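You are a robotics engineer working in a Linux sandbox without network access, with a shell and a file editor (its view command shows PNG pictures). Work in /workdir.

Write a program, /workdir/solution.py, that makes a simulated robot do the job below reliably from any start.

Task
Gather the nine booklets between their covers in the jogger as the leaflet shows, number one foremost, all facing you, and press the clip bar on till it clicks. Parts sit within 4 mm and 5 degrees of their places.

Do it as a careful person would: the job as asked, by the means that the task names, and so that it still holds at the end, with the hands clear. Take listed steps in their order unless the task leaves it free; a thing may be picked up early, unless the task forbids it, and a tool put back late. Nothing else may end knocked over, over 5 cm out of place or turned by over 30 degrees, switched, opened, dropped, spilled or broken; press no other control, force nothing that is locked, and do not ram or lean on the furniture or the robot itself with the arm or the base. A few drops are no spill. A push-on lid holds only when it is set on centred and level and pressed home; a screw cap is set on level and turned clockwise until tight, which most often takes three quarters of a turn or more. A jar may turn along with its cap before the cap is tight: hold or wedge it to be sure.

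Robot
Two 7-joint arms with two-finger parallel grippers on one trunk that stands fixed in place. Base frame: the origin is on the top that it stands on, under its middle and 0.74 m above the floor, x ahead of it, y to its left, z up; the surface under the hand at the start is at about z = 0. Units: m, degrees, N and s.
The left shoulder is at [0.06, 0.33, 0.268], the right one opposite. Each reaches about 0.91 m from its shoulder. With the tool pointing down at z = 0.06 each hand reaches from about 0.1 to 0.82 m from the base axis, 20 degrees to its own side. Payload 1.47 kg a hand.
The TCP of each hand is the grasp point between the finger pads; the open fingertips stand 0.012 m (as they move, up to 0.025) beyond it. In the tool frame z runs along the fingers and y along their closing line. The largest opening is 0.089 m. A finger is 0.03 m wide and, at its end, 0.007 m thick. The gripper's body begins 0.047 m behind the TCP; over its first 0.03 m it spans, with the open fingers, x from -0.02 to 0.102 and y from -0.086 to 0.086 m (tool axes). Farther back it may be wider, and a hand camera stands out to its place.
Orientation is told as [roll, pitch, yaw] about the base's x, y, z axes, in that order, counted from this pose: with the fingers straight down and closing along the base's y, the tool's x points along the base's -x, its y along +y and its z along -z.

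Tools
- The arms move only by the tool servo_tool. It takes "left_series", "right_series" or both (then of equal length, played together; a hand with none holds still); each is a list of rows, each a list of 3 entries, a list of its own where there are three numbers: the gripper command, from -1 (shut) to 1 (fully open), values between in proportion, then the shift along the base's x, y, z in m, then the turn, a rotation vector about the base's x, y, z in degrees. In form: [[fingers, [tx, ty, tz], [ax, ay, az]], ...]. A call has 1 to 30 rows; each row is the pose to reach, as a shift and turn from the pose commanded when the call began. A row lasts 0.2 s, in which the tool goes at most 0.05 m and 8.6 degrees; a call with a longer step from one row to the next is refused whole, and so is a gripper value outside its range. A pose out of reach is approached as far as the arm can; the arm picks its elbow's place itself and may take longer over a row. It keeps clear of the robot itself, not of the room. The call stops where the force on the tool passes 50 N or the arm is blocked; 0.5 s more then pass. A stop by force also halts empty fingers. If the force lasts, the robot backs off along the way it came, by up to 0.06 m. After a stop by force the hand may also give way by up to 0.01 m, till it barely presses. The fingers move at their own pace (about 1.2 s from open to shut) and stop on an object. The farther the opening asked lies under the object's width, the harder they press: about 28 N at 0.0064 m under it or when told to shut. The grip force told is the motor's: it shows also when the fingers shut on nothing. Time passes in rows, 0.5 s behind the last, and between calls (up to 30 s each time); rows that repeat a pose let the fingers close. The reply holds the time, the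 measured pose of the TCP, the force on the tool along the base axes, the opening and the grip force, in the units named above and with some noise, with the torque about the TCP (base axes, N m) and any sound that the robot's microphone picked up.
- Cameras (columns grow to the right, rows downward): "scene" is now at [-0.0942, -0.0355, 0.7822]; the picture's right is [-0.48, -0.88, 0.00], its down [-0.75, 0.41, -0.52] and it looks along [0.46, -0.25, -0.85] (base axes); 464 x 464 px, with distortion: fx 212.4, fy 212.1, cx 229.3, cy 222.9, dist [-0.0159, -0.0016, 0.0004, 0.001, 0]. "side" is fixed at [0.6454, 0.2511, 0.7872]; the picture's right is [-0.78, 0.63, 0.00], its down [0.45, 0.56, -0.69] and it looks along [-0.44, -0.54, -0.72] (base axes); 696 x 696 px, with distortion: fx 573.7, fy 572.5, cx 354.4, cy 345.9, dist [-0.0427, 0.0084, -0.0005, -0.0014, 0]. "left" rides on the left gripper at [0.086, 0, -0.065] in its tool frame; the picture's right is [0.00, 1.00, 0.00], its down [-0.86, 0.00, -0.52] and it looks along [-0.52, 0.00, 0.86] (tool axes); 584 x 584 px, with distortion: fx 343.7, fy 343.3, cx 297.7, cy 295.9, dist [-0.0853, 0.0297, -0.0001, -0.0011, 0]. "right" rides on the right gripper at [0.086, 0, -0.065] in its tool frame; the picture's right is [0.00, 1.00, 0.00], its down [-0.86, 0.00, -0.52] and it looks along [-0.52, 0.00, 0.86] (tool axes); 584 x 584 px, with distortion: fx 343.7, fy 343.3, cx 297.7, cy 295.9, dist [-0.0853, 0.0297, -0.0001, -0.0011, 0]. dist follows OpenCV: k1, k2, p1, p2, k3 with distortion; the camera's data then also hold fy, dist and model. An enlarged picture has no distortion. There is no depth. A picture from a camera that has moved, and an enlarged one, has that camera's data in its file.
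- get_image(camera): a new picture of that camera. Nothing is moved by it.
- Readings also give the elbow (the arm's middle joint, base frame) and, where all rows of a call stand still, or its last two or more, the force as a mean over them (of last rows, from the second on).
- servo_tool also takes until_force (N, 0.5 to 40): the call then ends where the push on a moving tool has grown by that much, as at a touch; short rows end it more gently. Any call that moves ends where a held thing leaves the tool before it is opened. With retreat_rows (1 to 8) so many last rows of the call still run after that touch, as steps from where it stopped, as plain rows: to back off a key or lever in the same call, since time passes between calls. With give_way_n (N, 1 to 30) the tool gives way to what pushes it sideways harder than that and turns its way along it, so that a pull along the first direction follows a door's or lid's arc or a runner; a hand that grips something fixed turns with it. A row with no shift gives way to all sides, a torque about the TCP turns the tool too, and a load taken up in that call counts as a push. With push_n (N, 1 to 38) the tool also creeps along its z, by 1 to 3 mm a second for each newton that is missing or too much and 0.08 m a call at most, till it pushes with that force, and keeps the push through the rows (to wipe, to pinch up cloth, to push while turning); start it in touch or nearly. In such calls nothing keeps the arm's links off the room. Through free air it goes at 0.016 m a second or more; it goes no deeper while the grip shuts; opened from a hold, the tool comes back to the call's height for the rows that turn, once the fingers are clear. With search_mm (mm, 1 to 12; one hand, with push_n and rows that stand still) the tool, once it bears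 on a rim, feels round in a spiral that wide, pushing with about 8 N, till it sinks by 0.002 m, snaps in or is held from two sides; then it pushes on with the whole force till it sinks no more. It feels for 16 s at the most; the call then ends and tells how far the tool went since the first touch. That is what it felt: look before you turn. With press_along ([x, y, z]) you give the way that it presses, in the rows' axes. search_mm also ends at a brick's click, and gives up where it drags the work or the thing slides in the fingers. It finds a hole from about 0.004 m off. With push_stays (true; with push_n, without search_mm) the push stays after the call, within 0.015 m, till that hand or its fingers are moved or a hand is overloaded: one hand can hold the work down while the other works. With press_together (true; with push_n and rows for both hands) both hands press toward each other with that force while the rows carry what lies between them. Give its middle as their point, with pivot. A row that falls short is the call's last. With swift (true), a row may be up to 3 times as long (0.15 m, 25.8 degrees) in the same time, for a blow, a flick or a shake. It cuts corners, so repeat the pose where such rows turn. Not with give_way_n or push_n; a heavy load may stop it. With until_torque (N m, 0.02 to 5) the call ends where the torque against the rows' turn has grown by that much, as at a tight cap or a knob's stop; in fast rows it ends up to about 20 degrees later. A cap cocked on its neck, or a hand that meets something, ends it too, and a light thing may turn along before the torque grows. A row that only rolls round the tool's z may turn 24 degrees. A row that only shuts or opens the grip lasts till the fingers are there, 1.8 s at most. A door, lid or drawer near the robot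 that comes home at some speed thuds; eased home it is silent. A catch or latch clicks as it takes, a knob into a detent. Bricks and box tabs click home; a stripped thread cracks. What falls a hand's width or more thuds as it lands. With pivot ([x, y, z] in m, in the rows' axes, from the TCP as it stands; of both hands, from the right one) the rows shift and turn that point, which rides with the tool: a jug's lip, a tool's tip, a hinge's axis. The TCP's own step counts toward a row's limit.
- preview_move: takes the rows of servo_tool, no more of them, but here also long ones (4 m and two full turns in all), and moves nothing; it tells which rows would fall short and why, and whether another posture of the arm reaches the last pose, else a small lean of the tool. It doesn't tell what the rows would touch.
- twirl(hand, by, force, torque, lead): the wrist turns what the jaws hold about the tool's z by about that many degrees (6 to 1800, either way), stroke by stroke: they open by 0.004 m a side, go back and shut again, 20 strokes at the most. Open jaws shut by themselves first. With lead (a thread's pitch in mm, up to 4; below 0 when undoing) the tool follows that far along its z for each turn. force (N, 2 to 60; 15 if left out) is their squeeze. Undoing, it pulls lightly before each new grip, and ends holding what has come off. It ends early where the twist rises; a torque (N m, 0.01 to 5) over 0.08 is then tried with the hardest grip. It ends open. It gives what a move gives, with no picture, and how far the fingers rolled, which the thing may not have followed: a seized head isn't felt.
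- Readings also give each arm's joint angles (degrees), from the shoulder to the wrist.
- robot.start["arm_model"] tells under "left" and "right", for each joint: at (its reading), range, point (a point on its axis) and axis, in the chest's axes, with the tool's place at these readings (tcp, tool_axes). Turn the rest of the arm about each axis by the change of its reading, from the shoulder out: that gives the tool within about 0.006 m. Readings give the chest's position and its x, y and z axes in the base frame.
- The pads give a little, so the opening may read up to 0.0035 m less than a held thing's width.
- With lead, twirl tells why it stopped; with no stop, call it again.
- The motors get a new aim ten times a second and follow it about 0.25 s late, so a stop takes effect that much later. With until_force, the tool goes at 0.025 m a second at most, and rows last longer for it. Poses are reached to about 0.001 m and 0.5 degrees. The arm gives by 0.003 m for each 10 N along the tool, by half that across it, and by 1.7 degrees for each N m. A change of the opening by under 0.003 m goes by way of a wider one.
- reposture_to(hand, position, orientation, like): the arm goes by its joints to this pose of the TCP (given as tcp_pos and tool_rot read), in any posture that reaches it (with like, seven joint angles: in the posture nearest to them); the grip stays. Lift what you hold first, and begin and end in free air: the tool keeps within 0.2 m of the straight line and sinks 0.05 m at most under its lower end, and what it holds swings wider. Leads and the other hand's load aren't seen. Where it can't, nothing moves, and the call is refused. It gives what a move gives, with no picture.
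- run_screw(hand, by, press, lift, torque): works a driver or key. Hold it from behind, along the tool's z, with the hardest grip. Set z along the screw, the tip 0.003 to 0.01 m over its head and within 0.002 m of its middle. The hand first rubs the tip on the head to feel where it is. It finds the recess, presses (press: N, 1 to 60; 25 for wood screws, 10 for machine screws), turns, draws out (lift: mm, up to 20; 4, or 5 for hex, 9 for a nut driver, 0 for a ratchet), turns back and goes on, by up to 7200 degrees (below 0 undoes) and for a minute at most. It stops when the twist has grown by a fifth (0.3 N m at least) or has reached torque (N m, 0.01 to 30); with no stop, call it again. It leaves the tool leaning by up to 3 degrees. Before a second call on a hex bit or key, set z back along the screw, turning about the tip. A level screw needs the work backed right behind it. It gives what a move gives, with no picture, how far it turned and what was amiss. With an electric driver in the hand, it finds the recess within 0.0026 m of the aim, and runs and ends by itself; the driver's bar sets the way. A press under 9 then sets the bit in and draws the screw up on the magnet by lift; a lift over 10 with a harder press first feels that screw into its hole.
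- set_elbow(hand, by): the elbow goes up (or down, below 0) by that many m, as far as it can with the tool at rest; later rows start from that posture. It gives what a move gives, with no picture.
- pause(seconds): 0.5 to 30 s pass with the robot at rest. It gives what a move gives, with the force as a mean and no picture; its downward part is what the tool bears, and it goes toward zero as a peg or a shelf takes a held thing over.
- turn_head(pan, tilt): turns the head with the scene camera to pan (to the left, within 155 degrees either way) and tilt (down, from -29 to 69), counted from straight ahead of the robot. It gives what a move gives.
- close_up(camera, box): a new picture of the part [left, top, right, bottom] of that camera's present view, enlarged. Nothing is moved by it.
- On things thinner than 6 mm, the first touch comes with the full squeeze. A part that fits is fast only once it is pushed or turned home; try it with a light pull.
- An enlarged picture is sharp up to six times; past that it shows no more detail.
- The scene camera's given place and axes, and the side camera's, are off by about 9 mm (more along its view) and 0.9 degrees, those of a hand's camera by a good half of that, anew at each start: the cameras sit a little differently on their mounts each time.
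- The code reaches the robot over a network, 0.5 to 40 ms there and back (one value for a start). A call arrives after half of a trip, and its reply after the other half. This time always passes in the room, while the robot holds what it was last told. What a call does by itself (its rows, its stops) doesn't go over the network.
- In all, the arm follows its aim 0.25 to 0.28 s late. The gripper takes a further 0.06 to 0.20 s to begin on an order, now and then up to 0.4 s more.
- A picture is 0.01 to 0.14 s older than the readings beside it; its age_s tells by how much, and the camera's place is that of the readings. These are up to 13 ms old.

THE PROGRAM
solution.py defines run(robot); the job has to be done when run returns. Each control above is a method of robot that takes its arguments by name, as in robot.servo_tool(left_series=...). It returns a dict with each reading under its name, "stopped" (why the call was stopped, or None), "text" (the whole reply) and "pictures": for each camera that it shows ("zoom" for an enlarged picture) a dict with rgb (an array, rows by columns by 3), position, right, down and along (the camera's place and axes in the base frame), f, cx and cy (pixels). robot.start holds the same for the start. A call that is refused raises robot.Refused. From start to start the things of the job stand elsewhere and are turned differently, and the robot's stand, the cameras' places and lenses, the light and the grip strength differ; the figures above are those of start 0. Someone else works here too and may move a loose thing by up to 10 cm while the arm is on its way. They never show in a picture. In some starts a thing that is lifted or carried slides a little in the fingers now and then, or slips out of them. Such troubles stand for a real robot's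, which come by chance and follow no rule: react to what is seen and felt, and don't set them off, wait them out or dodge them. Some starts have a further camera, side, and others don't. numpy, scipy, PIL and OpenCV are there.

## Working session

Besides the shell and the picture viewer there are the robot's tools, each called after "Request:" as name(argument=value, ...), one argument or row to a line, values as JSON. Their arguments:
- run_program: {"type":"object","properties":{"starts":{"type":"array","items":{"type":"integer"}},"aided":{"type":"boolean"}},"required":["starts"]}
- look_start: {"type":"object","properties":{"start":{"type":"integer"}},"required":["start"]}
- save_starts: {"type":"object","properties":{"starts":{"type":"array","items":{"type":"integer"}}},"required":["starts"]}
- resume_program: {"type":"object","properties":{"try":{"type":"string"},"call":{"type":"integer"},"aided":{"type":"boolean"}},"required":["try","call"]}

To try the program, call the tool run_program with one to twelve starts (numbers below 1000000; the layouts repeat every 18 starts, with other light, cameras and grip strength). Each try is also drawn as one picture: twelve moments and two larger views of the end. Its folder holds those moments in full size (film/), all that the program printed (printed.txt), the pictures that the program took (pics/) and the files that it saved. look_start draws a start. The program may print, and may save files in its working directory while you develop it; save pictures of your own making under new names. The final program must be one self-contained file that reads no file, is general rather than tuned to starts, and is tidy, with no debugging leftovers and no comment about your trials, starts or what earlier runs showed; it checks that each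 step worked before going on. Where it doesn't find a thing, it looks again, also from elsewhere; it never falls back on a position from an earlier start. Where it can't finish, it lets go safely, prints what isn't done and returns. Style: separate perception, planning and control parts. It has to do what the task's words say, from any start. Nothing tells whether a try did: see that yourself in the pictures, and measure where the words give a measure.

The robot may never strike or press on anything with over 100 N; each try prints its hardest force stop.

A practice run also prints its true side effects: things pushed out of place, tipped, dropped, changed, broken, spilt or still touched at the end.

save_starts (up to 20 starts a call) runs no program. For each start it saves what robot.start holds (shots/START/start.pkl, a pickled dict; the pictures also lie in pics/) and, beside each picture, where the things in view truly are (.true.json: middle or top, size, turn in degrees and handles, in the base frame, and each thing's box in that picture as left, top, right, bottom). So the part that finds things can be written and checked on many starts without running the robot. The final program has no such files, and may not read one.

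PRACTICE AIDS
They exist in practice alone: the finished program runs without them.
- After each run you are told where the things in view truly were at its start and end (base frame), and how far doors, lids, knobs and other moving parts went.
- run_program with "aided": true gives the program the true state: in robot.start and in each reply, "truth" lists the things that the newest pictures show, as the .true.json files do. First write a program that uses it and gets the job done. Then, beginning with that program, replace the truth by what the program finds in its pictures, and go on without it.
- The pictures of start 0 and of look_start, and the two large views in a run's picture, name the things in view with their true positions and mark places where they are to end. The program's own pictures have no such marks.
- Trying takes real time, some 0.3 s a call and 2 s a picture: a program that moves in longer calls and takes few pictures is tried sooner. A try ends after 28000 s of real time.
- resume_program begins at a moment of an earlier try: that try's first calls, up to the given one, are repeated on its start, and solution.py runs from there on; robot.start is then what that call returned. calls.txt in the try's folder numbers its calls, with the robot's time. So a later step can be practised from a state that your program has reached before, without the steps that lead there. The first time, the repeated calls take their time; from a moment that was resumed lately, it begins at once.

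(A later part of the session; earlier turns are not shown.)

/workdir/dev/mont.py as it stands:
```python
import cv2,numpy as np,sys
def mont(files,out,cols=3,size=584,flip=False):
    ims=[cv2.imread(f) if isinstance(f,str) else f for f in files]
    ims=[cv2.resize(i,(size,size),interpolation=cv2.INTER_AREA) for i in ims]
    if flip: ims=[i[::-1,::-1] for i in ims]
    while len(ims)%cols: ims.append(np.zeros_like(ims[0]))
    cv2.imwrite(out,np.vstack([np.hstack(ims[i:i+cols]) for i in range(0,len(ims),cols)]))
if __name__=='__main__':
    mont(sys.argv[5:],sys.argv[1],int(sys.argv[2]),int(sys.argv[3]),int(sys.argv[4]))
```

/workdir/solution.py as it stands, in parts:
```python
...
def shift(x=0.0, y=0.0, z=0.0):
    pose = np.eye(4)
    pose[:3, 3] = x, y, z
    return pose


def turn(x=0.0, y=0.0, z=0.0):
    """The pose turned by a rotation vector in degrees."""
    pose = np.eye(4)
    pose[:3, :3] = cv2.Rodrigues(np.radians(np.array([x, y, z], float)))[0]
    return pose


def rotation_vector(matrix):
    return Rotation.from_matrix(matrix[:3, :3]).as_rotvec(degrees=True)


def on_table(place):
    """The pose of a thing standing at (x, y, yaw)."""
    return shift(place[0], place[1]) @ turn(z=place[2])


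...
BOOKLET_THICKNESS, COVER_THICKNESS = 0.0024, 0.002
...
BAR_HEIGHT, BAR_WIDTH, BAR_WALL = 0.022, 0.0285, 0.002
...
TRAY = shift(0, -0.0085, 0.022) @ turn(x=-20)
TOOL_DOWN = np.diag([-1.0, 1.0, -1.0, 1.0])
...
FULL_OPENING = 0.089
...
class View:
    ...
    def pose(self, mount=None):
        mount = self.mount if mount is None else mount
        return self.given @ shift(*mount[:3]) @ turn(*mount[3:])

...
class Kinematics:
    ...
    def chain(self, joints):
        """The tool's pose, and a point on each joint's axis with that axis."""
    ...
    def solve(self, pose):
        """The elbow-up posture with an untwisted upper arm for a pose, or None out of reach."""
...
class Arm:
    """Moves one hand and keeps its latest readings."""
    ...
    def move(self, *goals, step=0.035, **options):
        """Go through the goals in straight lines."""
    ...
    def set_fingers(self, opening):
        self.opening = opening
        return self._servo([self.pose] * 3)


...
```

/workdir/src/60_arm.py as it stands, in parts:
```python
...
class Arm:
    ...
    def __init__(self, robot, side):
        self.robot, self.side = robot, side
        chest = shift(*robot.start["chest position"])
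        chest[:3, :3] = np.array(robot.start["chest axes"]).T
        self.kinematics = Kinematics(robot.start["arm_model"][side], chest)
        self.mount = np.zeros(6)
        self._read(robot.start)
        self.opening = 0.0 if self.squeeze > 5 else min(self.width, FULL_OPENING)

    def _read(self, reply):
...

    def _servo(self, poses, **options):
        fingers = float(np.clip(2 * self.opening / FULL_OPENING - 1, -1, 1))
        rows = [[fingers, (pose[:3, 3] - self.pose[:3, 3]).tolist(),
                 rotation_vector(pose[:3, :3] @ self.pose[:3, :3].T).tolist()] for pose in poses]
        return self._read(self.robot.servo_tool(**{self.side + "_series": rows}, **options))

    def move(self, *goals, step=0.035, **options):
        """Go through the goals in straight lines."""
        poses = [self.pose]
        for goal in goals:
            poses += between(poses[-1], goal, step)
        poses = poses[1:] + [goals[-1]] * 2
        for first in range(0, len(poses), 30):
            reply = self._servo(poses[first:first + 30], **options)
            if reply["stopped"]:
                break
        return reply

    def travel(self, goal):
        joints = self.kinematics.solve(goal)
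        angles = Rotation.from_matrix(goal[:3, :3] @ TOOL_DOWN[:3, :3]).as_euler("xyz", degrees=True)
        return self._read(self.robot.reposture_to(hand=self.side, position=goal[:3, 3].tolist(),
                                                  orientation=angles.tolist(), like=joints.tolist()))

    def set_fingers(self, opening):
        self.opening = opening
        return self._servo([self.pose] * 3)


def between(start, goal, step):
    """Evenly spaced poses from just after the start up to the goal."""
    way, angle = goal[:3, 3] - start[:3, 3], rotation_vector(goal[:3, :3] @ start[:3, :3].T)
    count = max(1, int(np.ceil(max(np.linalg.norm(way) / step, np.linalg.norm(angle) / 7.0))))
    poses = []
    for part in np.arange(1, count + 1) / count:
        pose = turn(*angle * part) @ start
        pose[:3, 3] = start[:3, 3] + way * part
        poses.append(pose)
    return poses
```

View /workdir/v/a.png

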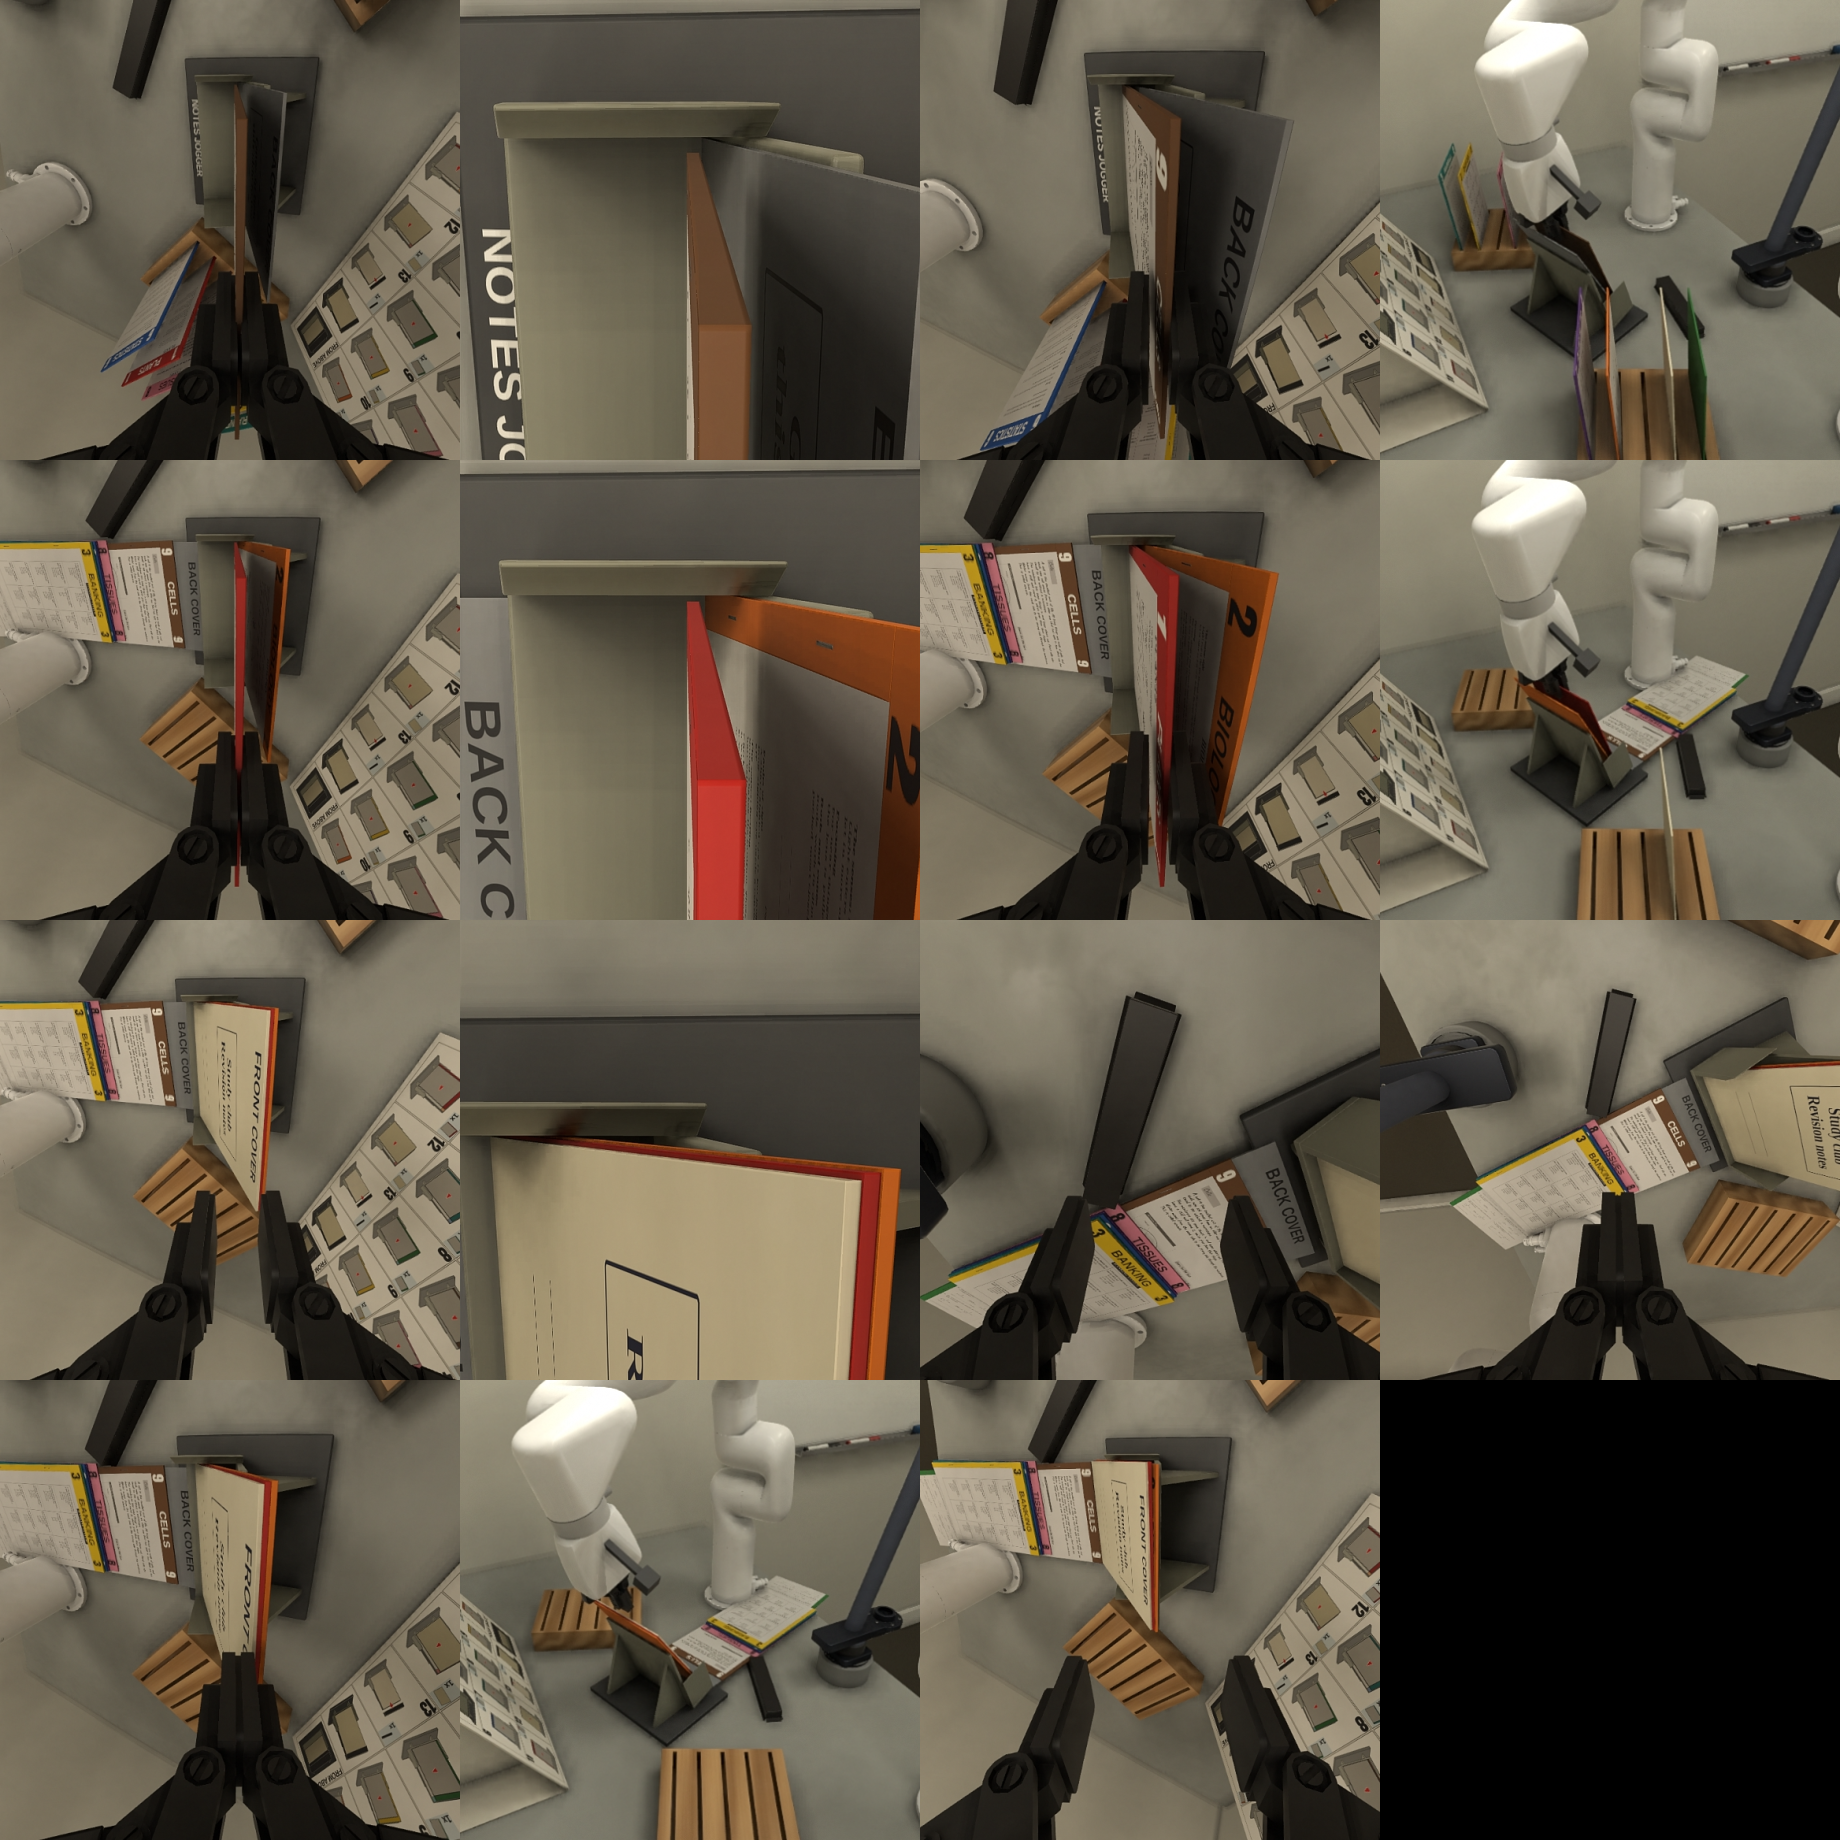

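```bash
cd /workdir; cat > dev/t1.py <<'E'
def run(robot):
    a=Arm(robot,'right')
    tray=on_table([.3498,-.0974,-68.77])@TRAY
    depth=.002;th=.0024
    put=lambda y,z:tray@shift(0,-depth-th/2+y,z)@turn(x=5.5)
    G=shift(z=.21)@TOOL_DOWN
    def pic():
        robot.close_up(camera='scene',box=[100,150,290,340]);robot.get_image(camera='right')
    a.move(put(-.008,.04)@G,step=.015);pic()
    a.move(put(-.008,.012)@G,put(.001,.005)@G,step=.015);pic()
    a.move(put(.001,-.003)@G,step=.001,until_force=2.5);pic()
    a.set_fingers(.007);pic()
    a.move(a.pose@shift(z=-.015),step=.005);pic()
    a.move(a.pose@shift(z=-.015),step=.005);pic()
E
cat src/*.py dev/t1.py dev/trace.py > solution.py
```

```text
(no output)
```

Request:
resume_program(
  try="runs/006_start8",
  call=41,
  aided=true,
)

```text
start 8: the program ran to its end; ended at 77 s after 18 calls; force stops 0; side effects: none; picture: runs/007_start8/film.png
truly, at the start (base frame, m): paper jogger middle [0.35, -0.097, 0.082], turned -69.0 degrees; back cover middle [0.42, -0.372, 0.113], turned -112.0 degrees; cells booklet middle [0.374, 0.171, 0.113], turned -116.0 degrees; tissues booklet middle [0.386, -0.358, 0.113], turned -112.0 degrees; computing booklet middle [0.438, 0.139, 0.113], turned -116.0 degrees; statistics booklet middle [0.32, -0.331, 0.113], turned -112.0 degrees; rainfall booklet middle [0.487, -0.399, 0.113], turned -112.0 degrees; chemistry booklet middle [0.31, 0.203, 0.113], turned -116.0 degrees; banking booklet middle [0.453, -0.385, 0.113], turned -112.0 degrees; biology booklet middle [0.406, 0.155, 0.113], turned -116.0 degrees; plants booklet middle [0.353, -0.344, 0.113], turned -112.0 degrees; front cover middle [0.342, 0.187, 0.113], turned -116.0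 degrees; clip bar middle [0.177, -0.028, 0.011], turned -98.0 degrees; long slotted stand middle [0.396, -0.362, 0.024], turned -112.0 degrees; short slotted stand middle [0.367, 0.175, 0.024], turned -116.0 degrees; leaflet middle [0.654, -0.173, 0.133], turned -89.0 degrees
truly, at the end (base frame, m): paper jogger middle [0.35, -0.097, 0.082], turned -69.0 degrees; back cover middle [0.37, -0.09, 0.122], turned -69.0 degrees; cells booklet middle [0.369, -0.091, 0.123], turned -69.0 degrees; tissues booklet middle [0.387, -0.358, 0.113], turned -112.0 degrees; computing booklet middle [0.439, 0.139, 0.113], turned -116.0 degrees; statistics booklet middle [0.32, -0.331, 0.113], turned -112.0 degrees; rainfall booklet middle [0.487, -0.399, 0.113], turned -112.0 degrees; chemistry booklet middle [0.31, 0.203, 0.113], turned -116.0 degrees; banking booklet middle [0.453, -0.385, 0.113], turned -112.0 degrees; biology booklet middle [0.406, 0.155, 0.113], turned -116.0 degrees; plants booklet middle [0.353, -0.345, 0.113], turned -112.0 degrees; front cover middle [0.342, 0.187, 0.113], turned -116.0 degrees; clip bar middle [0.177, -0.028, 0.011], turned -98.0 degrees; leaflet middle [0.654, -0.173, 0.133], turned -89.0 degrees; short slotted stand middle [0.367, 0.175, 0.024], turned -116.0 degrees; long slotted stand middle [0.396, -0.362, 0.024], turned -112.0 degrees
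```

```bash
cd /workdir; grep servo runs/007_start8/trace.txt | cut -c1-230; python3 dev/mont.py v/a.png 6 320 0 $(ls runs/007_start8/pics/*zoom.png | tail -6) $(ls runs/007_start8/pics/*right.png | tail -6)
```

```text
1 servo r 67.9  [0.3928,-0.0803,0.2665] [-14.4,-0.1,-68.6] [-0.4,-0.4,0.1] [0.02,0.01,-0.01] 0.0021 23.9 [34,0,1,109,3,85,-77]  
4 servo r 69.5  [0.3906,-0.082,0.2302] [-14.7,0.2,-68.7] [-1.1,0.2,-0.2] [-0.05,0.03,-0.04] 0.0021 24.2 [34,1,1,114,4,80,-78]  
7 servo r 71.6 {'until_force': 2.5} [0.3892,-0.0827,0.2254] [-14.5,-0.1,-68.7] [0.3,-0.2,0.3] [0.02,0.1,-0.02] 0.0021 24.1 [34,1,1,115,3,79,-77] STOP ['stopped in row 8 (right hand): the force on the tool changed by as much as was
10 servo r 73.3  [0.3891,-0.0828,0.2253] [-14.6,-0.1,-68.8] [0.5,0.2,-0.5] [0.02,0.02,0.04] 0.0074 0.1 [34,1,1,115,3,79,-77]  
13 servo r 74.8  [0.392,-0.0815,0.2396] [-14.6,-0.1,-68.8] [0.0,1.2,-0.6] [0.0,0.0,0.02] 0.0074 0.0 [34,1,1,112,3,81,-77]  
16 servo r 76.6  [0.3954,-0.0794,0.2537] [-14.6,-0.1,-68.8] [-0.1,-0.3,0.8] [0.01,-0.01,0.03] 0.0074 0.0 [33,1,2,110,3,84,-77]  
```

View /workdir/v/a.png

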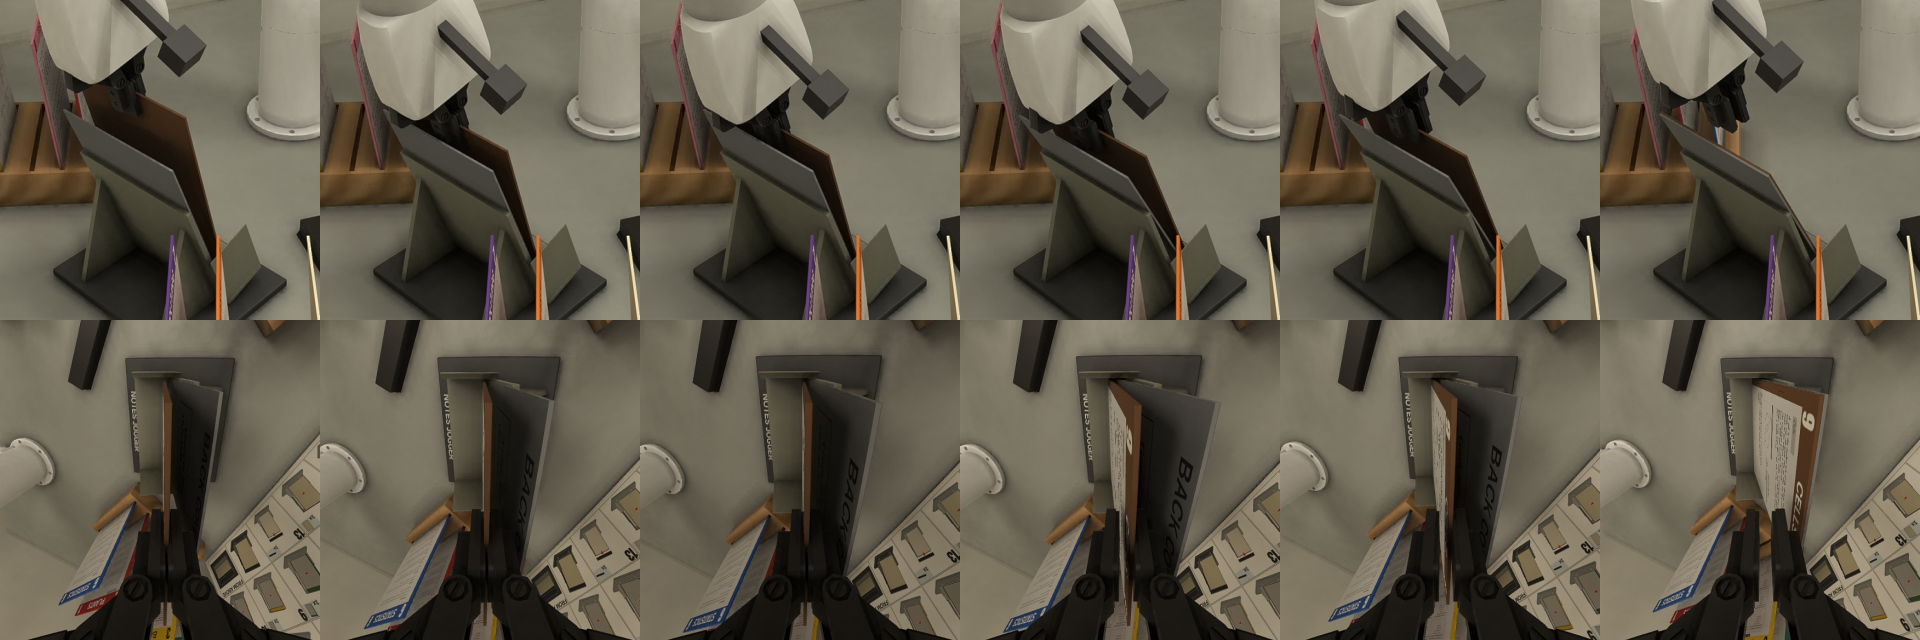

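```bash
cd /workdir; python3 - <<'E'
s=open('src/60_arm.py').read()
a=s.index("    def _servo");b=s.index("def between")
s=s[:a]+'''    def _servo(self, poses, **options):
        fingers = float(np.clip(2 * self.opening / FULL_OPENING - 1, -1, 1))
        rows = [[fingers, (pose[:3, 3] - self.aim[:3, 3]).tolist(),
                 rotation_vector(pose[:3, :3] @ self.aim[:3, :3].T).tolist()] for pose in poses]
        reply = self._read(self.robot.servo_tool(**{self.side + "_series": rows}, **options))
        if reply["stopped"] and "row's line" in reply["stopped"]:
            way = [pose for a, b in zip([self.aim] + poses, poses) for pose in between(a, b, 0.0002)]
            self.aim = min(way, key=lambda pose: np.linalg.norm(pose[:3, 3] - self.pose[:3, 3]))
        elif reply["stopped"] or "out of reach" in reply["text"]:
            self.aim = self.pose
        else:
            self.aim = poses[-1]
        return reply

    def move(self, *goals, step=0.035, rest=2, **options):
        """Go through the goals in straight lines, easing into the last."""
        poses = [self.aim]
        for goal in goals:
            poses += between(poses[-1], goal, step)
        poses = poses[1:-1] + [blend(poses[-2], poses[-1], part) for part in (0.6, 0.9)] + [goals[-1]] * (1 + rest)
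        for first in range(0, len(poses), 30):
            reply = self._servo(poses[first:first + 30], **options)
            if reply["stopped"]:
                break
        return reply

    def travel(self, goal):
        joints = self.kinematics.solve(goal)
        angles = Rotation.from_matrix(goal[:3, :3] @ TOOL_DOWN[:3, :3]).as_euler("xyz", degrees=True)
        self.aim = goal
        return self._read(self.robot.reposture_to(hand=self.side, position=goal[:3, 3].tolist(),
                                                  orientation=angles.tolist(), like=joints.tolist()))

    def set_fingers(self, opening):
        self.opening = opening
        return self._servo([self.aim] * 3)


def blend(start, goal, part):
    pose = turn(*rotation_vector(goal[:3, :3] @ start[:3, :3].T) * part) @ start
    pose[:3, 3] = start[:3, 3] + (goal[:3, 3] - start[:3, 3]) * part
    return pose


def gap(start, goal):
    """The distance and the angle between two poses."""
    return np.linalg.norm(goal[:3, 3] - start[:3, 3]), np.linalg.norm(rotation_vector(goal[:3, :3] @ start[:3, :3].T))


def between(start, goal, step):
    """Evenly spaced poses from just after the start up to the goal."""
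    distance, angle = gap(start, goal)
    count = max(1, int(np.ceil(max(distance / step, angle / min(7.0, 350 * step)))))
    return [blend(start, goal, (i + 1) / count) for i in range(count)]


'''
s=s.replace("        self._read(robot.start)\n","        self._read(robot.start)\n        self.aim = self.pose\n")
open('src/60_arm.py','w').write(s)
E
cat > dev/aided1.py <<'E'
def run(robot):
    T={t['name'].split()[0]:t for t in robot.start['truth']}
    A={s:Arm(robot,s) for s in('left','right')}
    pl=lambda t:on_table([*t['centre'][:2],t['yaw']])
    tray=on_table([.3498,-.0974,-68.77])@TRAY
    park={'left':shift(.33,.52,.47)@turn(z=90)@TOOL_DOWN,'right':shift(.36,-.40,.47)@turn(z=-90)@TOOL_DOWN}
    for s,a in A.items():
        a.move(shift(z=.47-a.pose[2,3])@a.pose)
        a.travel(park[s])
        a.set_fingers(.016)
    depth=0
    def err():
        E=np.linalg.inv(a.aim)@a.pose
        return np.round(np.r_[E[:3,3]*1e3,rotation_vector(E)],1)
    for i,n in enumerate('back cells tissues computing statistics rainfall chemistry banking biology plants front'.split()):
        t=T[n];th=COVER_THICKNESS if n in('back','front') else BOOKLET_THICKNESS
        a=A['right'];rest=[1,3,6][i%3]
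        S=shift(z=.1125)@pl(t)@turn(x=-5.2)@shift(z=-.105)
        put=lambda y,z,k=12:tray@shift(0,-depth-th/2+y,z)@turn(x=k)
        G=shift(z=.21)@TOOL_DOWN
        up=next(P for P in [S@shift(z=.235)@G@turn(y=k) for k in (0,10,-10,20,-20,30,-30)] if (q:=a.kinematics.solve(P)) is not None and q[3]>35)
        a.travel(S@shift(z=.09)@G);e0=err()
        a.move(S@G,step=.02,rest=rest);e1=err();a.set_fingers(0);e2=err();w=a.width
        a.move(S@shift(z=.06)@G,up,rest=0)
        a.travel(put(-.04,.23,20)@G)
        a.move(put(-.015,.09)@G,rest=rest);e3=err()
        a.move(put(-.012,.012)@G,put(.001,.004)@G,step=.015)
        a.move(put(.001,-.003)@G,step=.001,until_force=2.5)
        print(n,rest,w,e0,e1,e2,e3,'touch',(np.linalg.inv(tray)@a.pose@np.linalg.inv(G))[:3,3],round(depth+th/2,4))
        a.set_fingers(.016)
        a.move(put(0,.014,7)@G,put(0,.032,7)@G,step=.005,rest=0)
        a.move(put(-.0,.09,7)@G)
        depth+=th
        if n in('front','tissues'): a.move(put(depth/2,.07,0)@G);robot.get_image(camera=a.side);robot.close_up(camera=a.side,box=[240,50,356,166])
    B=on_table([.177,-.0275,-98])
    G=max([shift(z=.028)@turn(z=f)@TOOL_DOWN for f in (0,180)],key=lambda G:-abs(a.kinematics.solve(B@G)[6]))
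    a.travel(shift(z=.3)@B@G);a.opening=.055;a.move(shift(z=.1)@B@G);robot.get_image(camera=a.side)
    a.move(B@G,step=.015);a.set_fingers(0);a.move(shift(z=.28)@B@G);robot.get_image(camera=a.side)
    on=lambda z:tray@shift(0,-depth/2,.21+BAR_WALL-BAR_HEIGHT+z)@G
    a.travel(on(.08));a.move(on(.026),step=.015,rest=4);robot.get_image(camera=a.side);robot.close_up(camera='scene',box=[100,150,290,340])
    for F in (4,10,15):
        o=a.move(on(-.008),step=.0015,until_force=F)
        print(F,(np.linalg.inv(on(0))@a.pose)[:3,3])
        if 'click' in o['text']:break
    a.set_fingers(.055);a.move(on(.10));robot.get_image(camera=a.side)
    a.travel(park['right']);robot.close_up(camera='scene',box=[100,150,290,340])
E
cat src/*.py dev/aided1.py dev/trace.py > solution.py
```

```text
(no output)
```

Request:
run_program(
  starts=[8],
  aided=true,
)

```text
start 8: the program ran to its end; ended at 319 s after 152 calls; force stops 0; side effects: none; picture: runs/008_start8/film.png
truly, at the start (base frame, m): paper jogger middle [0.35, -0.097, 0.082], turned -69.0 degrees; back cover middle [0.42, -0.372, 0.113], turned -112.0 degrees; cells booklet middle [0.374, 0.171, 0.113], turned -116.0 degrees; tissues booklet middle [0.386, -0.358, 0.113], turned -112.0 degrees; computing booklet middle [0.438, 0.139, 0.113], turned -116.0 degrees; statistics booklet middle [0.32, -0.331, 0.113], turned -112.0 degrees; rainfall booklet middle [0.487, -0.399, 0.113], turned -112.0 degrees; chemistry booklet middle [0.31, 0.203, 0.113], turned -116.0 degrees; banking booklet middle [0.453, -0.385, 0.113], turned -112.0 degrees; biology booklet middle [0.406, 0.155, 0.113], turned -116.0 degrees; plants booklet middle [0.353, -0.344, 0.113], turned -112.0 degrees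; front cover middle [0.342, 0.187, 0.113], turned -116.0 degrees; clip bar middle [0.177, -0.028, 0.011], turned -98.0 degrees; long slotted stand middle [0.396, -0.362, 0.024], turned -112.0 degrees; short slotted stand middle [0.367, 0.175, 0.024], turned -116.0 degrees; leaflet middle [0.654, -0.173, 0.133], turned -89.0 degrees
truly, at the end (base frame, m): paper jogger middle [0.35, -0.097, 0.082], turned -69.0 degrees; back cover middle [0.374, -0.088, 0.121], turned -69.0 degrees; cells booklet middle [0.373, -0.089, 0.122], turned -69.0 degrees; tissues booklet middle [0.387, -0.357, 0.113], turned -112.0 degrees; computing booklet middle [0.371, -0.089, 0.122], turned -69.0 degrees; statistics booklet middle [0.369, -0.09, 0.123], turned -69.0 degrees; rainfall booklet middle [0.367, -0.091, 0.124], turned -69.0 degrees; chemistry booklet middle [0.365, -0.092, 0.125], turned -69.0 degrees; banking booklet middle [0.363, -0.092, 0.125], turned -69.0 degrees; biology booklet middle [0.361, -0.093, 0.126], turned -69.0 degrees; plants booklet middle [0.359, -0.094, 0.127], turned -69.0 degrees; front cover middle [0.357, -0.095, 0.128], turned -69.0 degrees; clip bar middle [0.395, -0.08, 0.215], turned -69.0 degrees; long slotted stand middle [0.396, -0.362, 0.024], turned -112.0 degrees
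back 1 0.002 [ 0.4  0.1  0.3  0.3 -0.1 -0.3] [ 0.3 -0.4  0.3  0.1 -0.1  0.2] [ 0.3 -0.4  0.3  0.1  0.   0.1] [ 0.2 -0.1  0.4 -0.1  0.2 -0.1] touch [ 0.     -0.0003  0.0046] 0.001
cells 3 0.0026 [ 0.6  0.4  0.2 -0.  -0.1 -0.2] [-0.3  0.1 -0.4  0.1 -0.  -0.2] [-0.3  0.1 -0.3  0.1  0.   0.2] [-0.3  0.2 -0.2 -0.2  0.   0. ] touch [-0.0001 -0.0018  0.0005] 0.0032
tissues 6 0.0018 [ 1.3  0.3 -0.1  0.1  0.   0.1] [-0.4 -0.1  0.1  0.1  0.   0.2] [-0.4 -0.1  0.2  0.1  0.   0.2] [-0.1 -0.3 -0.3 -0.1 -0.1 -0.1] touch [ 0.0007 -0.0039 -0.0029] 0.0056
computing 1 0.0024 [ 0.4 -0.3  1.  -0.1 -0.2  0. ] [-0.4 -0.6 -0.7 -0.1 -0.1 -0.1] [-0.4 -0.6 -0.6 -0.1 -0.1  0.1] [ 0.6  0.3  0.3 -0.   0.3  0.2] touch [ 0.0001 -0.0065  0.0006] 0.008
statistics 3 0.0019 [ 1.1  0.  -0.   0.1 -0.  -0.1] [0.4 0.7 0.1 0.1 0.  0. ] [0.3 0.6 0.2 0.1 0.  0.1] [ 0.4 -0.6  0.4 -0.3 -0.1  0.1] touch [-0.0003 -0.008   0.    ] 0.0104
rainfall 6 0.0017 [-1.5  0.3 -0.4 -0.   0.3  0.3] [-0.5  0.1  0.2 -0.1  0.2 -0. ] [-0.5 -0.   0.3  0.1  0.2  0.1] [ 0.1  0.2  0.7 -0.1  0.1 -0.1] touch [-0.0006 -0.0113 -0.0002] 0.0128
chemistry 1 0.0025 [-0.1  0.1  0.4 -0.1 -0.1  0.1] [ 0.2 -0.3 -0.4 -0.1 -0.  -0. ] [ 0.2 -0.4 -0.4  0.   0.   0.2] [ 0.4  0.2  0.6  0.1 -0.2 -0. ] touch [-0.0005 -0.0139  0.0004] 0.0152
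banking 3 0.0021 [-0.5  0.4  0.2 -0.1  0.2 -0.1] [-0.2 -0.3 -0.  -0.1 -0.  -0.2] [-0.2 -0.3  0.1 -0.   0.   0. ] [-0.2 -0.   0.1 -0.1 -0.1 -0.1] touch [ 0.0014 -0.0163  0.0054] 0.0176
biology 6 0.0023 [ 0.5 -0.1  0.9  0.1 -0.2 -0.1] [-0.  -0.3 -0.2  0.1 -0.  -0.2] [-0.  -0.2 -0.2  0.1 -0.1  0.2] [ 0.5 -0.5  0.5  0.  -0.1  0. ] touch [-0.0001 -0.0185  0.0001] 0.02
plants 1 0.0019 [ 0.4 -0.2  0.   0.  -0.1  0.1] [ 0.4  0.4 -0.6  0.  -0.1  0.1] [ 0.4  0.4 -0.5  0.1 -0.1  0.1] [-0.1 -0.2  0.2 -0.1 -0.  -0.1] touch [-0.0003 -0.0206  0.0003] 0.0224
front 3 0.0022 [ 0.2 -0.4  0.1 -0.1 -0.2  0.2] [-0.1 -0.2  0.3 -0.1 -0.1  0.1] [-0.  -0.2  0.3  0.  -0.2  0.2] [ 0.  -0.4 -0.3 -0.2  0.   0. ] touch [ 0.     -0.0229 -0.0003] 0.0246
4 [ 0.0003  0.0002 -0.0016]
10 [-0.0001  0.0005 -0.0014]
15 [-0.0002  0.0005 -0.0013]
```

```bash
cd /workdir; sed -n '/# cells/,/# tissues/p' runs/008_start8/trace.txt | cut -c1-300; tail -20 runs/008_start8/trace.txt | cut -c1-300; python3 dev/mont.py v/a.png 5 380 0 $(ls runs/008_start8/pics/*.png | tail -n +5)
```

```text
# cells 3 0.0026 [ 0.6  0.4  0.2 -0.  -0.1 -0.2] [-0.3  0.1 -0.4  0.1 -0.  -0.2] [-0.3  0.1 -0.3  0.1  0.   0.2] [-0.3  0.2 -0.2 -0.2  0.   0. ] touch [-0.0001 -0.0018  0.0005] 0.0032
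26 servo r 58.8  [0.3677,-0.0905,0.2309] [-8.0,0.0,-68.8] [0.3,-0.4,0.3] [0.0,0.03,-0.02] 0.016 0.1 [34,-9,3,125,3,72,-76]  
27 servo r 61.5  [0.3927,-0.0809,0.2573] [-13.0,0.1,-68.8] [0.5,0.2,-0.3] [0.01,-0.06,0.01] 0.016 0.2 [33,-1,2,112,3,82,-77]  
28 servo r 63.2  [0.4113,-0.0741,0.3121] [-13.0,0.0,-68.8] [0.1,0.3,-0.6] [0.01,-0.01,0.02] 0.016 0.1 [32,2,2,99,3,92,-77]  
29 repos r 65.5  [0.4032,-0.3635,0.3068] [-5.3,0.0,-112.1] [0.0,-0.5,-0.4] [-0.01,-0.03,0.0] 0.016 0.1 [-6,-22,-1,125,1,82,-74]  
30 servo r 69.3  [0.3946,-0.3619,0.217] [-5.3,0.0,-112.2] [-0.1,0.3,0.5] [0.0,-0.01,-0.05] 0.016 0.1 [-5,-21,-1,139,1,67,-74]  
31 servo r 71.1  [0.3946,-0.3619,0.2169] [-5.3,0.0,-112.2] [0.6,0.4,-0.2] [-0.01,-0.03,0.03] 0.0018 23.9 [-5,-21,-1,139,1,67,-74]  
32 servo r 72.9  [0.4088,-0.3672,0.3864] [-4.6,0.2,-112.2] [-0.1,0.2,2.6] [0.03,-0.09,0.03] 0.0 22.4 [-4,-20,-2,110,1,94,-74] STOP ['stopped in row 7 (right hand): the held thing left the tool']
33 repos r 74.4  [0.3754,-0.0864,0.4636] [-0.1,-0.2,-68.7] [-0.6,0.5,-0.1] [-0.02,0.0,0.01] 0.0 22.7 [38,-10,0,88,0,102,-74]  
34 servo r 77.5  [0.3796,-0.0859,0.3219] [-7.9,-0.1,-68.7] [-0.6,0.1,0.8] [-0.01,0.0,-0.01] 0.0 22.0 [36,-8,0,109,2,87,-75]  
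35 servo r 80.5  [0.366,-0.0912,0.2359] [-7.9,-0.1,-68.7] [-0.4,-0.1,0.2] [-0.01,-0.03,0.0] 0.0 22.6 [36,-10,0,125,2,72,-75]  
36 servo r 83.4 {'until_force': 2.5} [0.3645,-0.092,0.2286] [-7.9,-0.1,-68.7] [-0.4,0.3,-0.5] [-0.01,-0.01,0.0] 0.0 23.0 [36,-10,0,126,2,71,-75]  
# tissues 6 0.0018 [ 1.3  0.3 -0.1  0.1  0.   0.1] [-0.4 -0.1  0.1  0.1  0.   0.2] [-0.4 -0.1  0.2  0.1  0.   0.2] [-0.1 -0.3 -0.3 -0.1 -0.1 -0.1] touch [ 0.0007 -0.0039 -0.0029] 0.0056
136 get_image {'camera': 'right'} 
137 servo r 293.4  [0.1765,-0.0277,0.0275] [0.0,0.1,-97.9] [0.8,-0.7,0.3] [0.03,0.01,-0.01] 0.0547 0.0 [64,-1,5,159,0,22,-14]  
138 servo r 295.4  [0.1765,-0.0275,0.0292] [0.0,0.1,-97.9] [0.1,-1.0,5.3] [-0.08,0.02,0.0] 0.0281 27.9 [64,-2,5,159,0,22,-14]  
139 servo r 298.3  [0.1771,-0.0273,0.3077] [0.0,0.1,-97.9] [-0.1,-0.3,-0.2] [0.0,0.03,0.01] 0.0281 27.8 [66,-30,2,132,1,78,-14]  
140 get_image {'camera': 'right'} 
141 repos r 300.3  [0.4258,-0.0683,0.3062] [-20.2,-0.1,-69.1] [-0.6,-0.1,-0.5] [-0.02,0.01,-0.02] 0.0281 27.3 [33,12,0,88,4,100,-78]  
142 servo r 302.8  [0.4086,-0.0752,0.2557] [-20.2,-0.1,-68.6] [-0.4,0.1,-1.3] [0.02,0.0,-0.01] 0.0281 27.9 [33,8,1,101,4,91,-78]  
143 get_image {'camera': 'right'} 
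144 close_up {'camera': 'scene', 'box': [100, 150, 290, 340]} 
145 servo r 307.2 {'until_force': 4} [0.4008,-0.0773,0.2327] [-19.9,0.0,-68.7] [0.4,0.4,-2.1] [0.09,-0.08,-0.03] 0.0281 27.9 [33,7,1,106,4,86,-78] STOP ['heard: snap', 'stopped in row 19 (right hand): the force on the tool changed by as much as was asked']
# 4 [ 0.0003  0.0002 -0.0016]
146 servo r 309.2 {'until_force': 10} [0.4011,-0.0776,0.2324] [-20.0,0.1,-68.7] [2.4,-0.1,0.2] [0.07,0.03,-0.01] 0.0281 27.7 [33,7,1,106,4,86,-78] STOP ['stopped in row 7 (right hand): the force on the tool changed by as much as was asked']
# 10 [-0.0001  0.0005 -0.0014]
147 servo r 311.9 {'until_force': 15} [0.4011,-0.0777,0.2323] [-19.9,0.2,-68.7] [3.4,0.6,13.6] [-0.06,0.27,0.02] 0.0281 27.5 [33,7,1,106,4,86,-78]  
# 15 [-0.0002  0.0005 -0.0013]
148 servo r 314.0  [0.4012,-0.0777,0.2323] [-19.9,0.2,-68.7] [0.3,0.4,0.2] [-0.02,0.01,0.0] 0.055 0.0 [33,7,1,106,4,86,-78]  
149 servo r 316.2  [0.4323,-0.0659,0.3248] [-19.9,0.2,-68.7] [-0.8,-0.1,-0.4] [0.0,0.0,0.01] 0.055 0.0 [32,13,2,83,4,103,-78]  
150 get_image {'camera': 'right'} 
151 repos r 318.6  [0.361,-0.3995,0.47] [-0.1,-0.1,-90.1] [-0.1,-0.3,-1.2] [0.0,0.0,0.01] 0.055 0.0 [-14,-25,1,101,0,105,-103]  
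152 close_up {'camera': 'scene', 'box': [100, 150, 290, 340]} 
```

View /workdir/v/a.png

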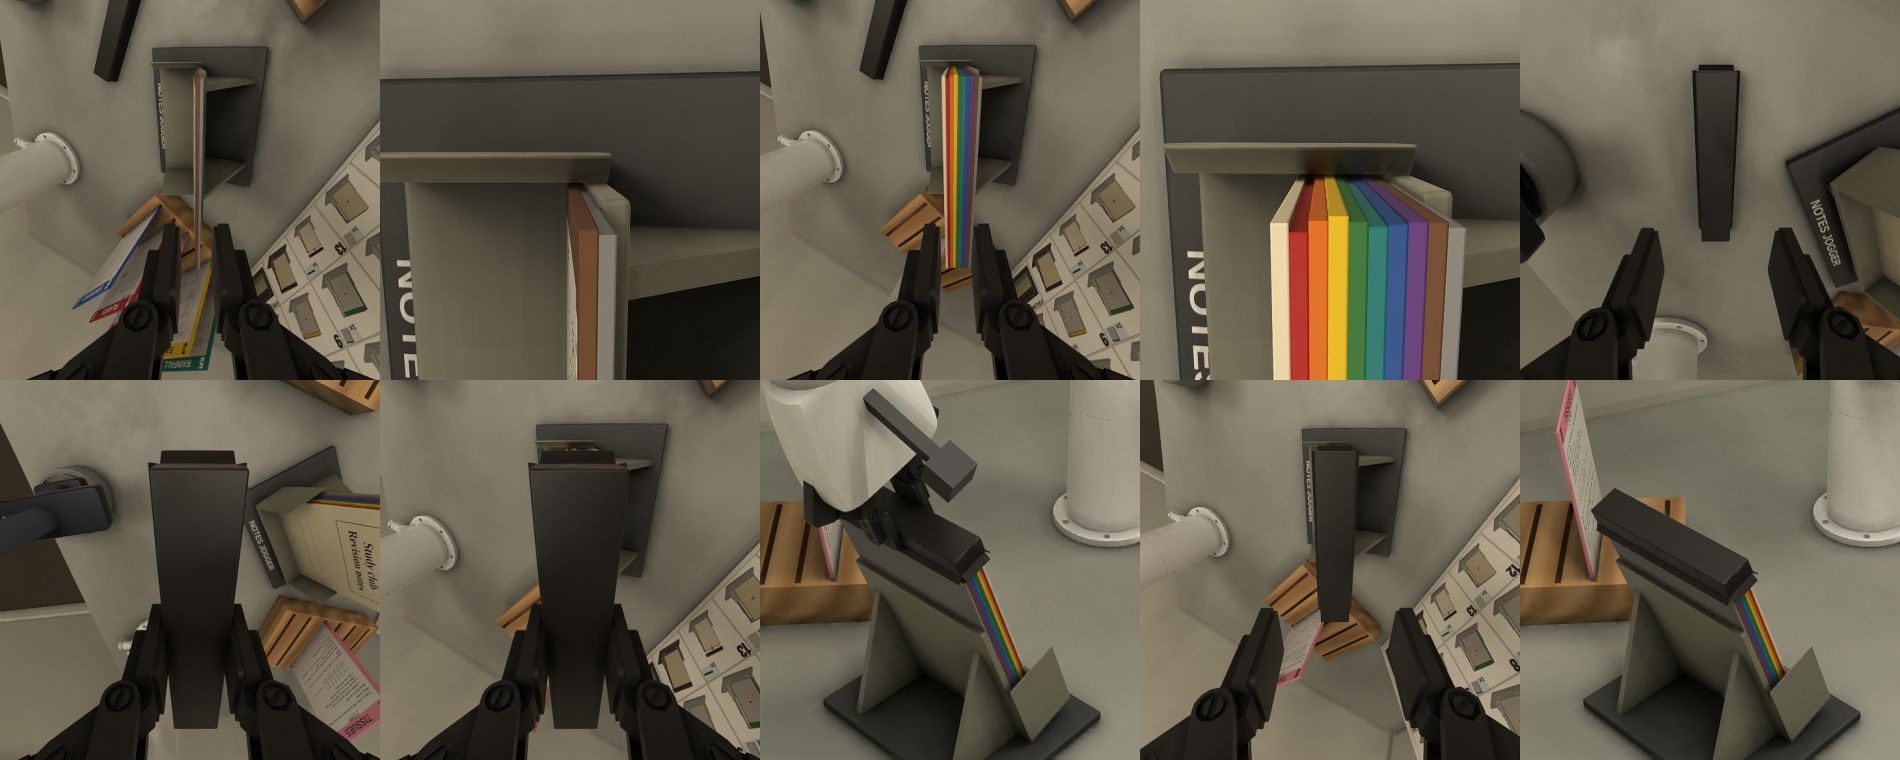

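```bash
cd /workdir; cat > dev/t2.py <<'E'
def run(robot):
    A={s:Arm(robot,s) for s in('left','right')}
    def tuck(a,j1=0):
        q=np.array([j1,-55,0,80,0,75,0.]);P=a.kinematics.chain(q)[0]
        ang=Rotation.from_matrix(P[:3,:3]@TOOL_DOWN[:3,:3]).as_euler('xyz',degrees=True)
        a._read(robot.reposture_to(hand=a.side,position=P[:3,3].tolist(),orientation=ang.tolist(),like=q.tolist()));a.aim=P
    def home(a): a.travel(shift(.33,np.sign(a.kinematics.shoulder[1])*.28,.5)@turn(z=180)@turn(y=28)@TOOL_DOWN)
    for a in A.values():
        a.move(shift(z=.45-a.pose[2,3])@a.pose);home(a);robot.get_image(camera=a.side);a.set_fingers(.05);tuck(a)
    robot.get_image(camera='scene')
    bars=[(.213,-.261,-112),(.106,-.164,-58),(.109,-.162,-97),(.199,-.22,-84),(.206,-.229,-109),(.113,-.129,-60),(.197,-.184,-93),(.182,-.136,-63),(.246,-.167,-88),(.115,-.065,-66),(.142,-.095,-99)]
    for side in ('left','right'):
        a=A[side];home(a)
        for b in bars:
            res=[]
            for off,tilt in ((0,0),(0,20),(-.04,20)):
                tg=[on_table(b)@shift(off,0,.035)@turn(y=-tilt)@turn(z=f)@TOOL_DOWN for f in (0,180)]
                for P in tg:
                    q=a.kinematics.solve(P)
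                    if q is None or a.kinematics.solve(shift(z=.25)@P) is None: res.append('noik');continue
                    try: a.travel(shift(z=.25)@P)
                    except robot.Refused as e: res.append('ref');continue
                    t=robot.preview_move(**{side+'_series':[[.12,[0,0,-.025*i],[0,0,0]] for i in range(1,11)]})['text']
                    res.append('ok%d'%q[3] if t.startswith('every') else t[:7])
            print(side,b,res)
        home(a);tuck(a)
    a=A['right'];home(a);a.set_fingers(0)
    J=on_table([.3498,-.0974,-68.77])
    a.travel(J@shift(0,.095,.3)@TOOL_DOWN);a.move(J@shift(0,.115,.031)@turn(x=-10)@TOOL_DOWN) if 0 else None
    a.travel(J@shift(0,-.1,.3)@TOOL_DOWN);a.move(J@shift(0,-.1,.03)@TOOL_DOWN,until_force=10)
    a.move(J@shift(0,-.075,.03)@TOOL_DOWN,step=.002,until_force=15);print(a.force,(np.linalg.inv(J)@a.pose)[:3,3])
    a.move(J@shift(0,-.1,.03)@TOOL_DOWN,J@shift(0,-.1,.3)@TOOL_DOWN)
    S=on_table([.367,.1757,-116.4])
    P=lambda y,z:S@shift(0,y,z)@turn(x=20)@TOOL_DOWN
    a.travel(P(-.14,.3));a.move(P(-.125,.05),until_force=10)
    a.move(P(-.10,.05),step=.002,until_force=15);print(a.force,(np.linalg.inv(S)@a.pose)[:3,3])
    a.move(P(-.125,.05),P(-.14,.3))
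E
cat src/*.py dev/t2.py dev/trace.py > solution.py
```

```text
(no output)
```

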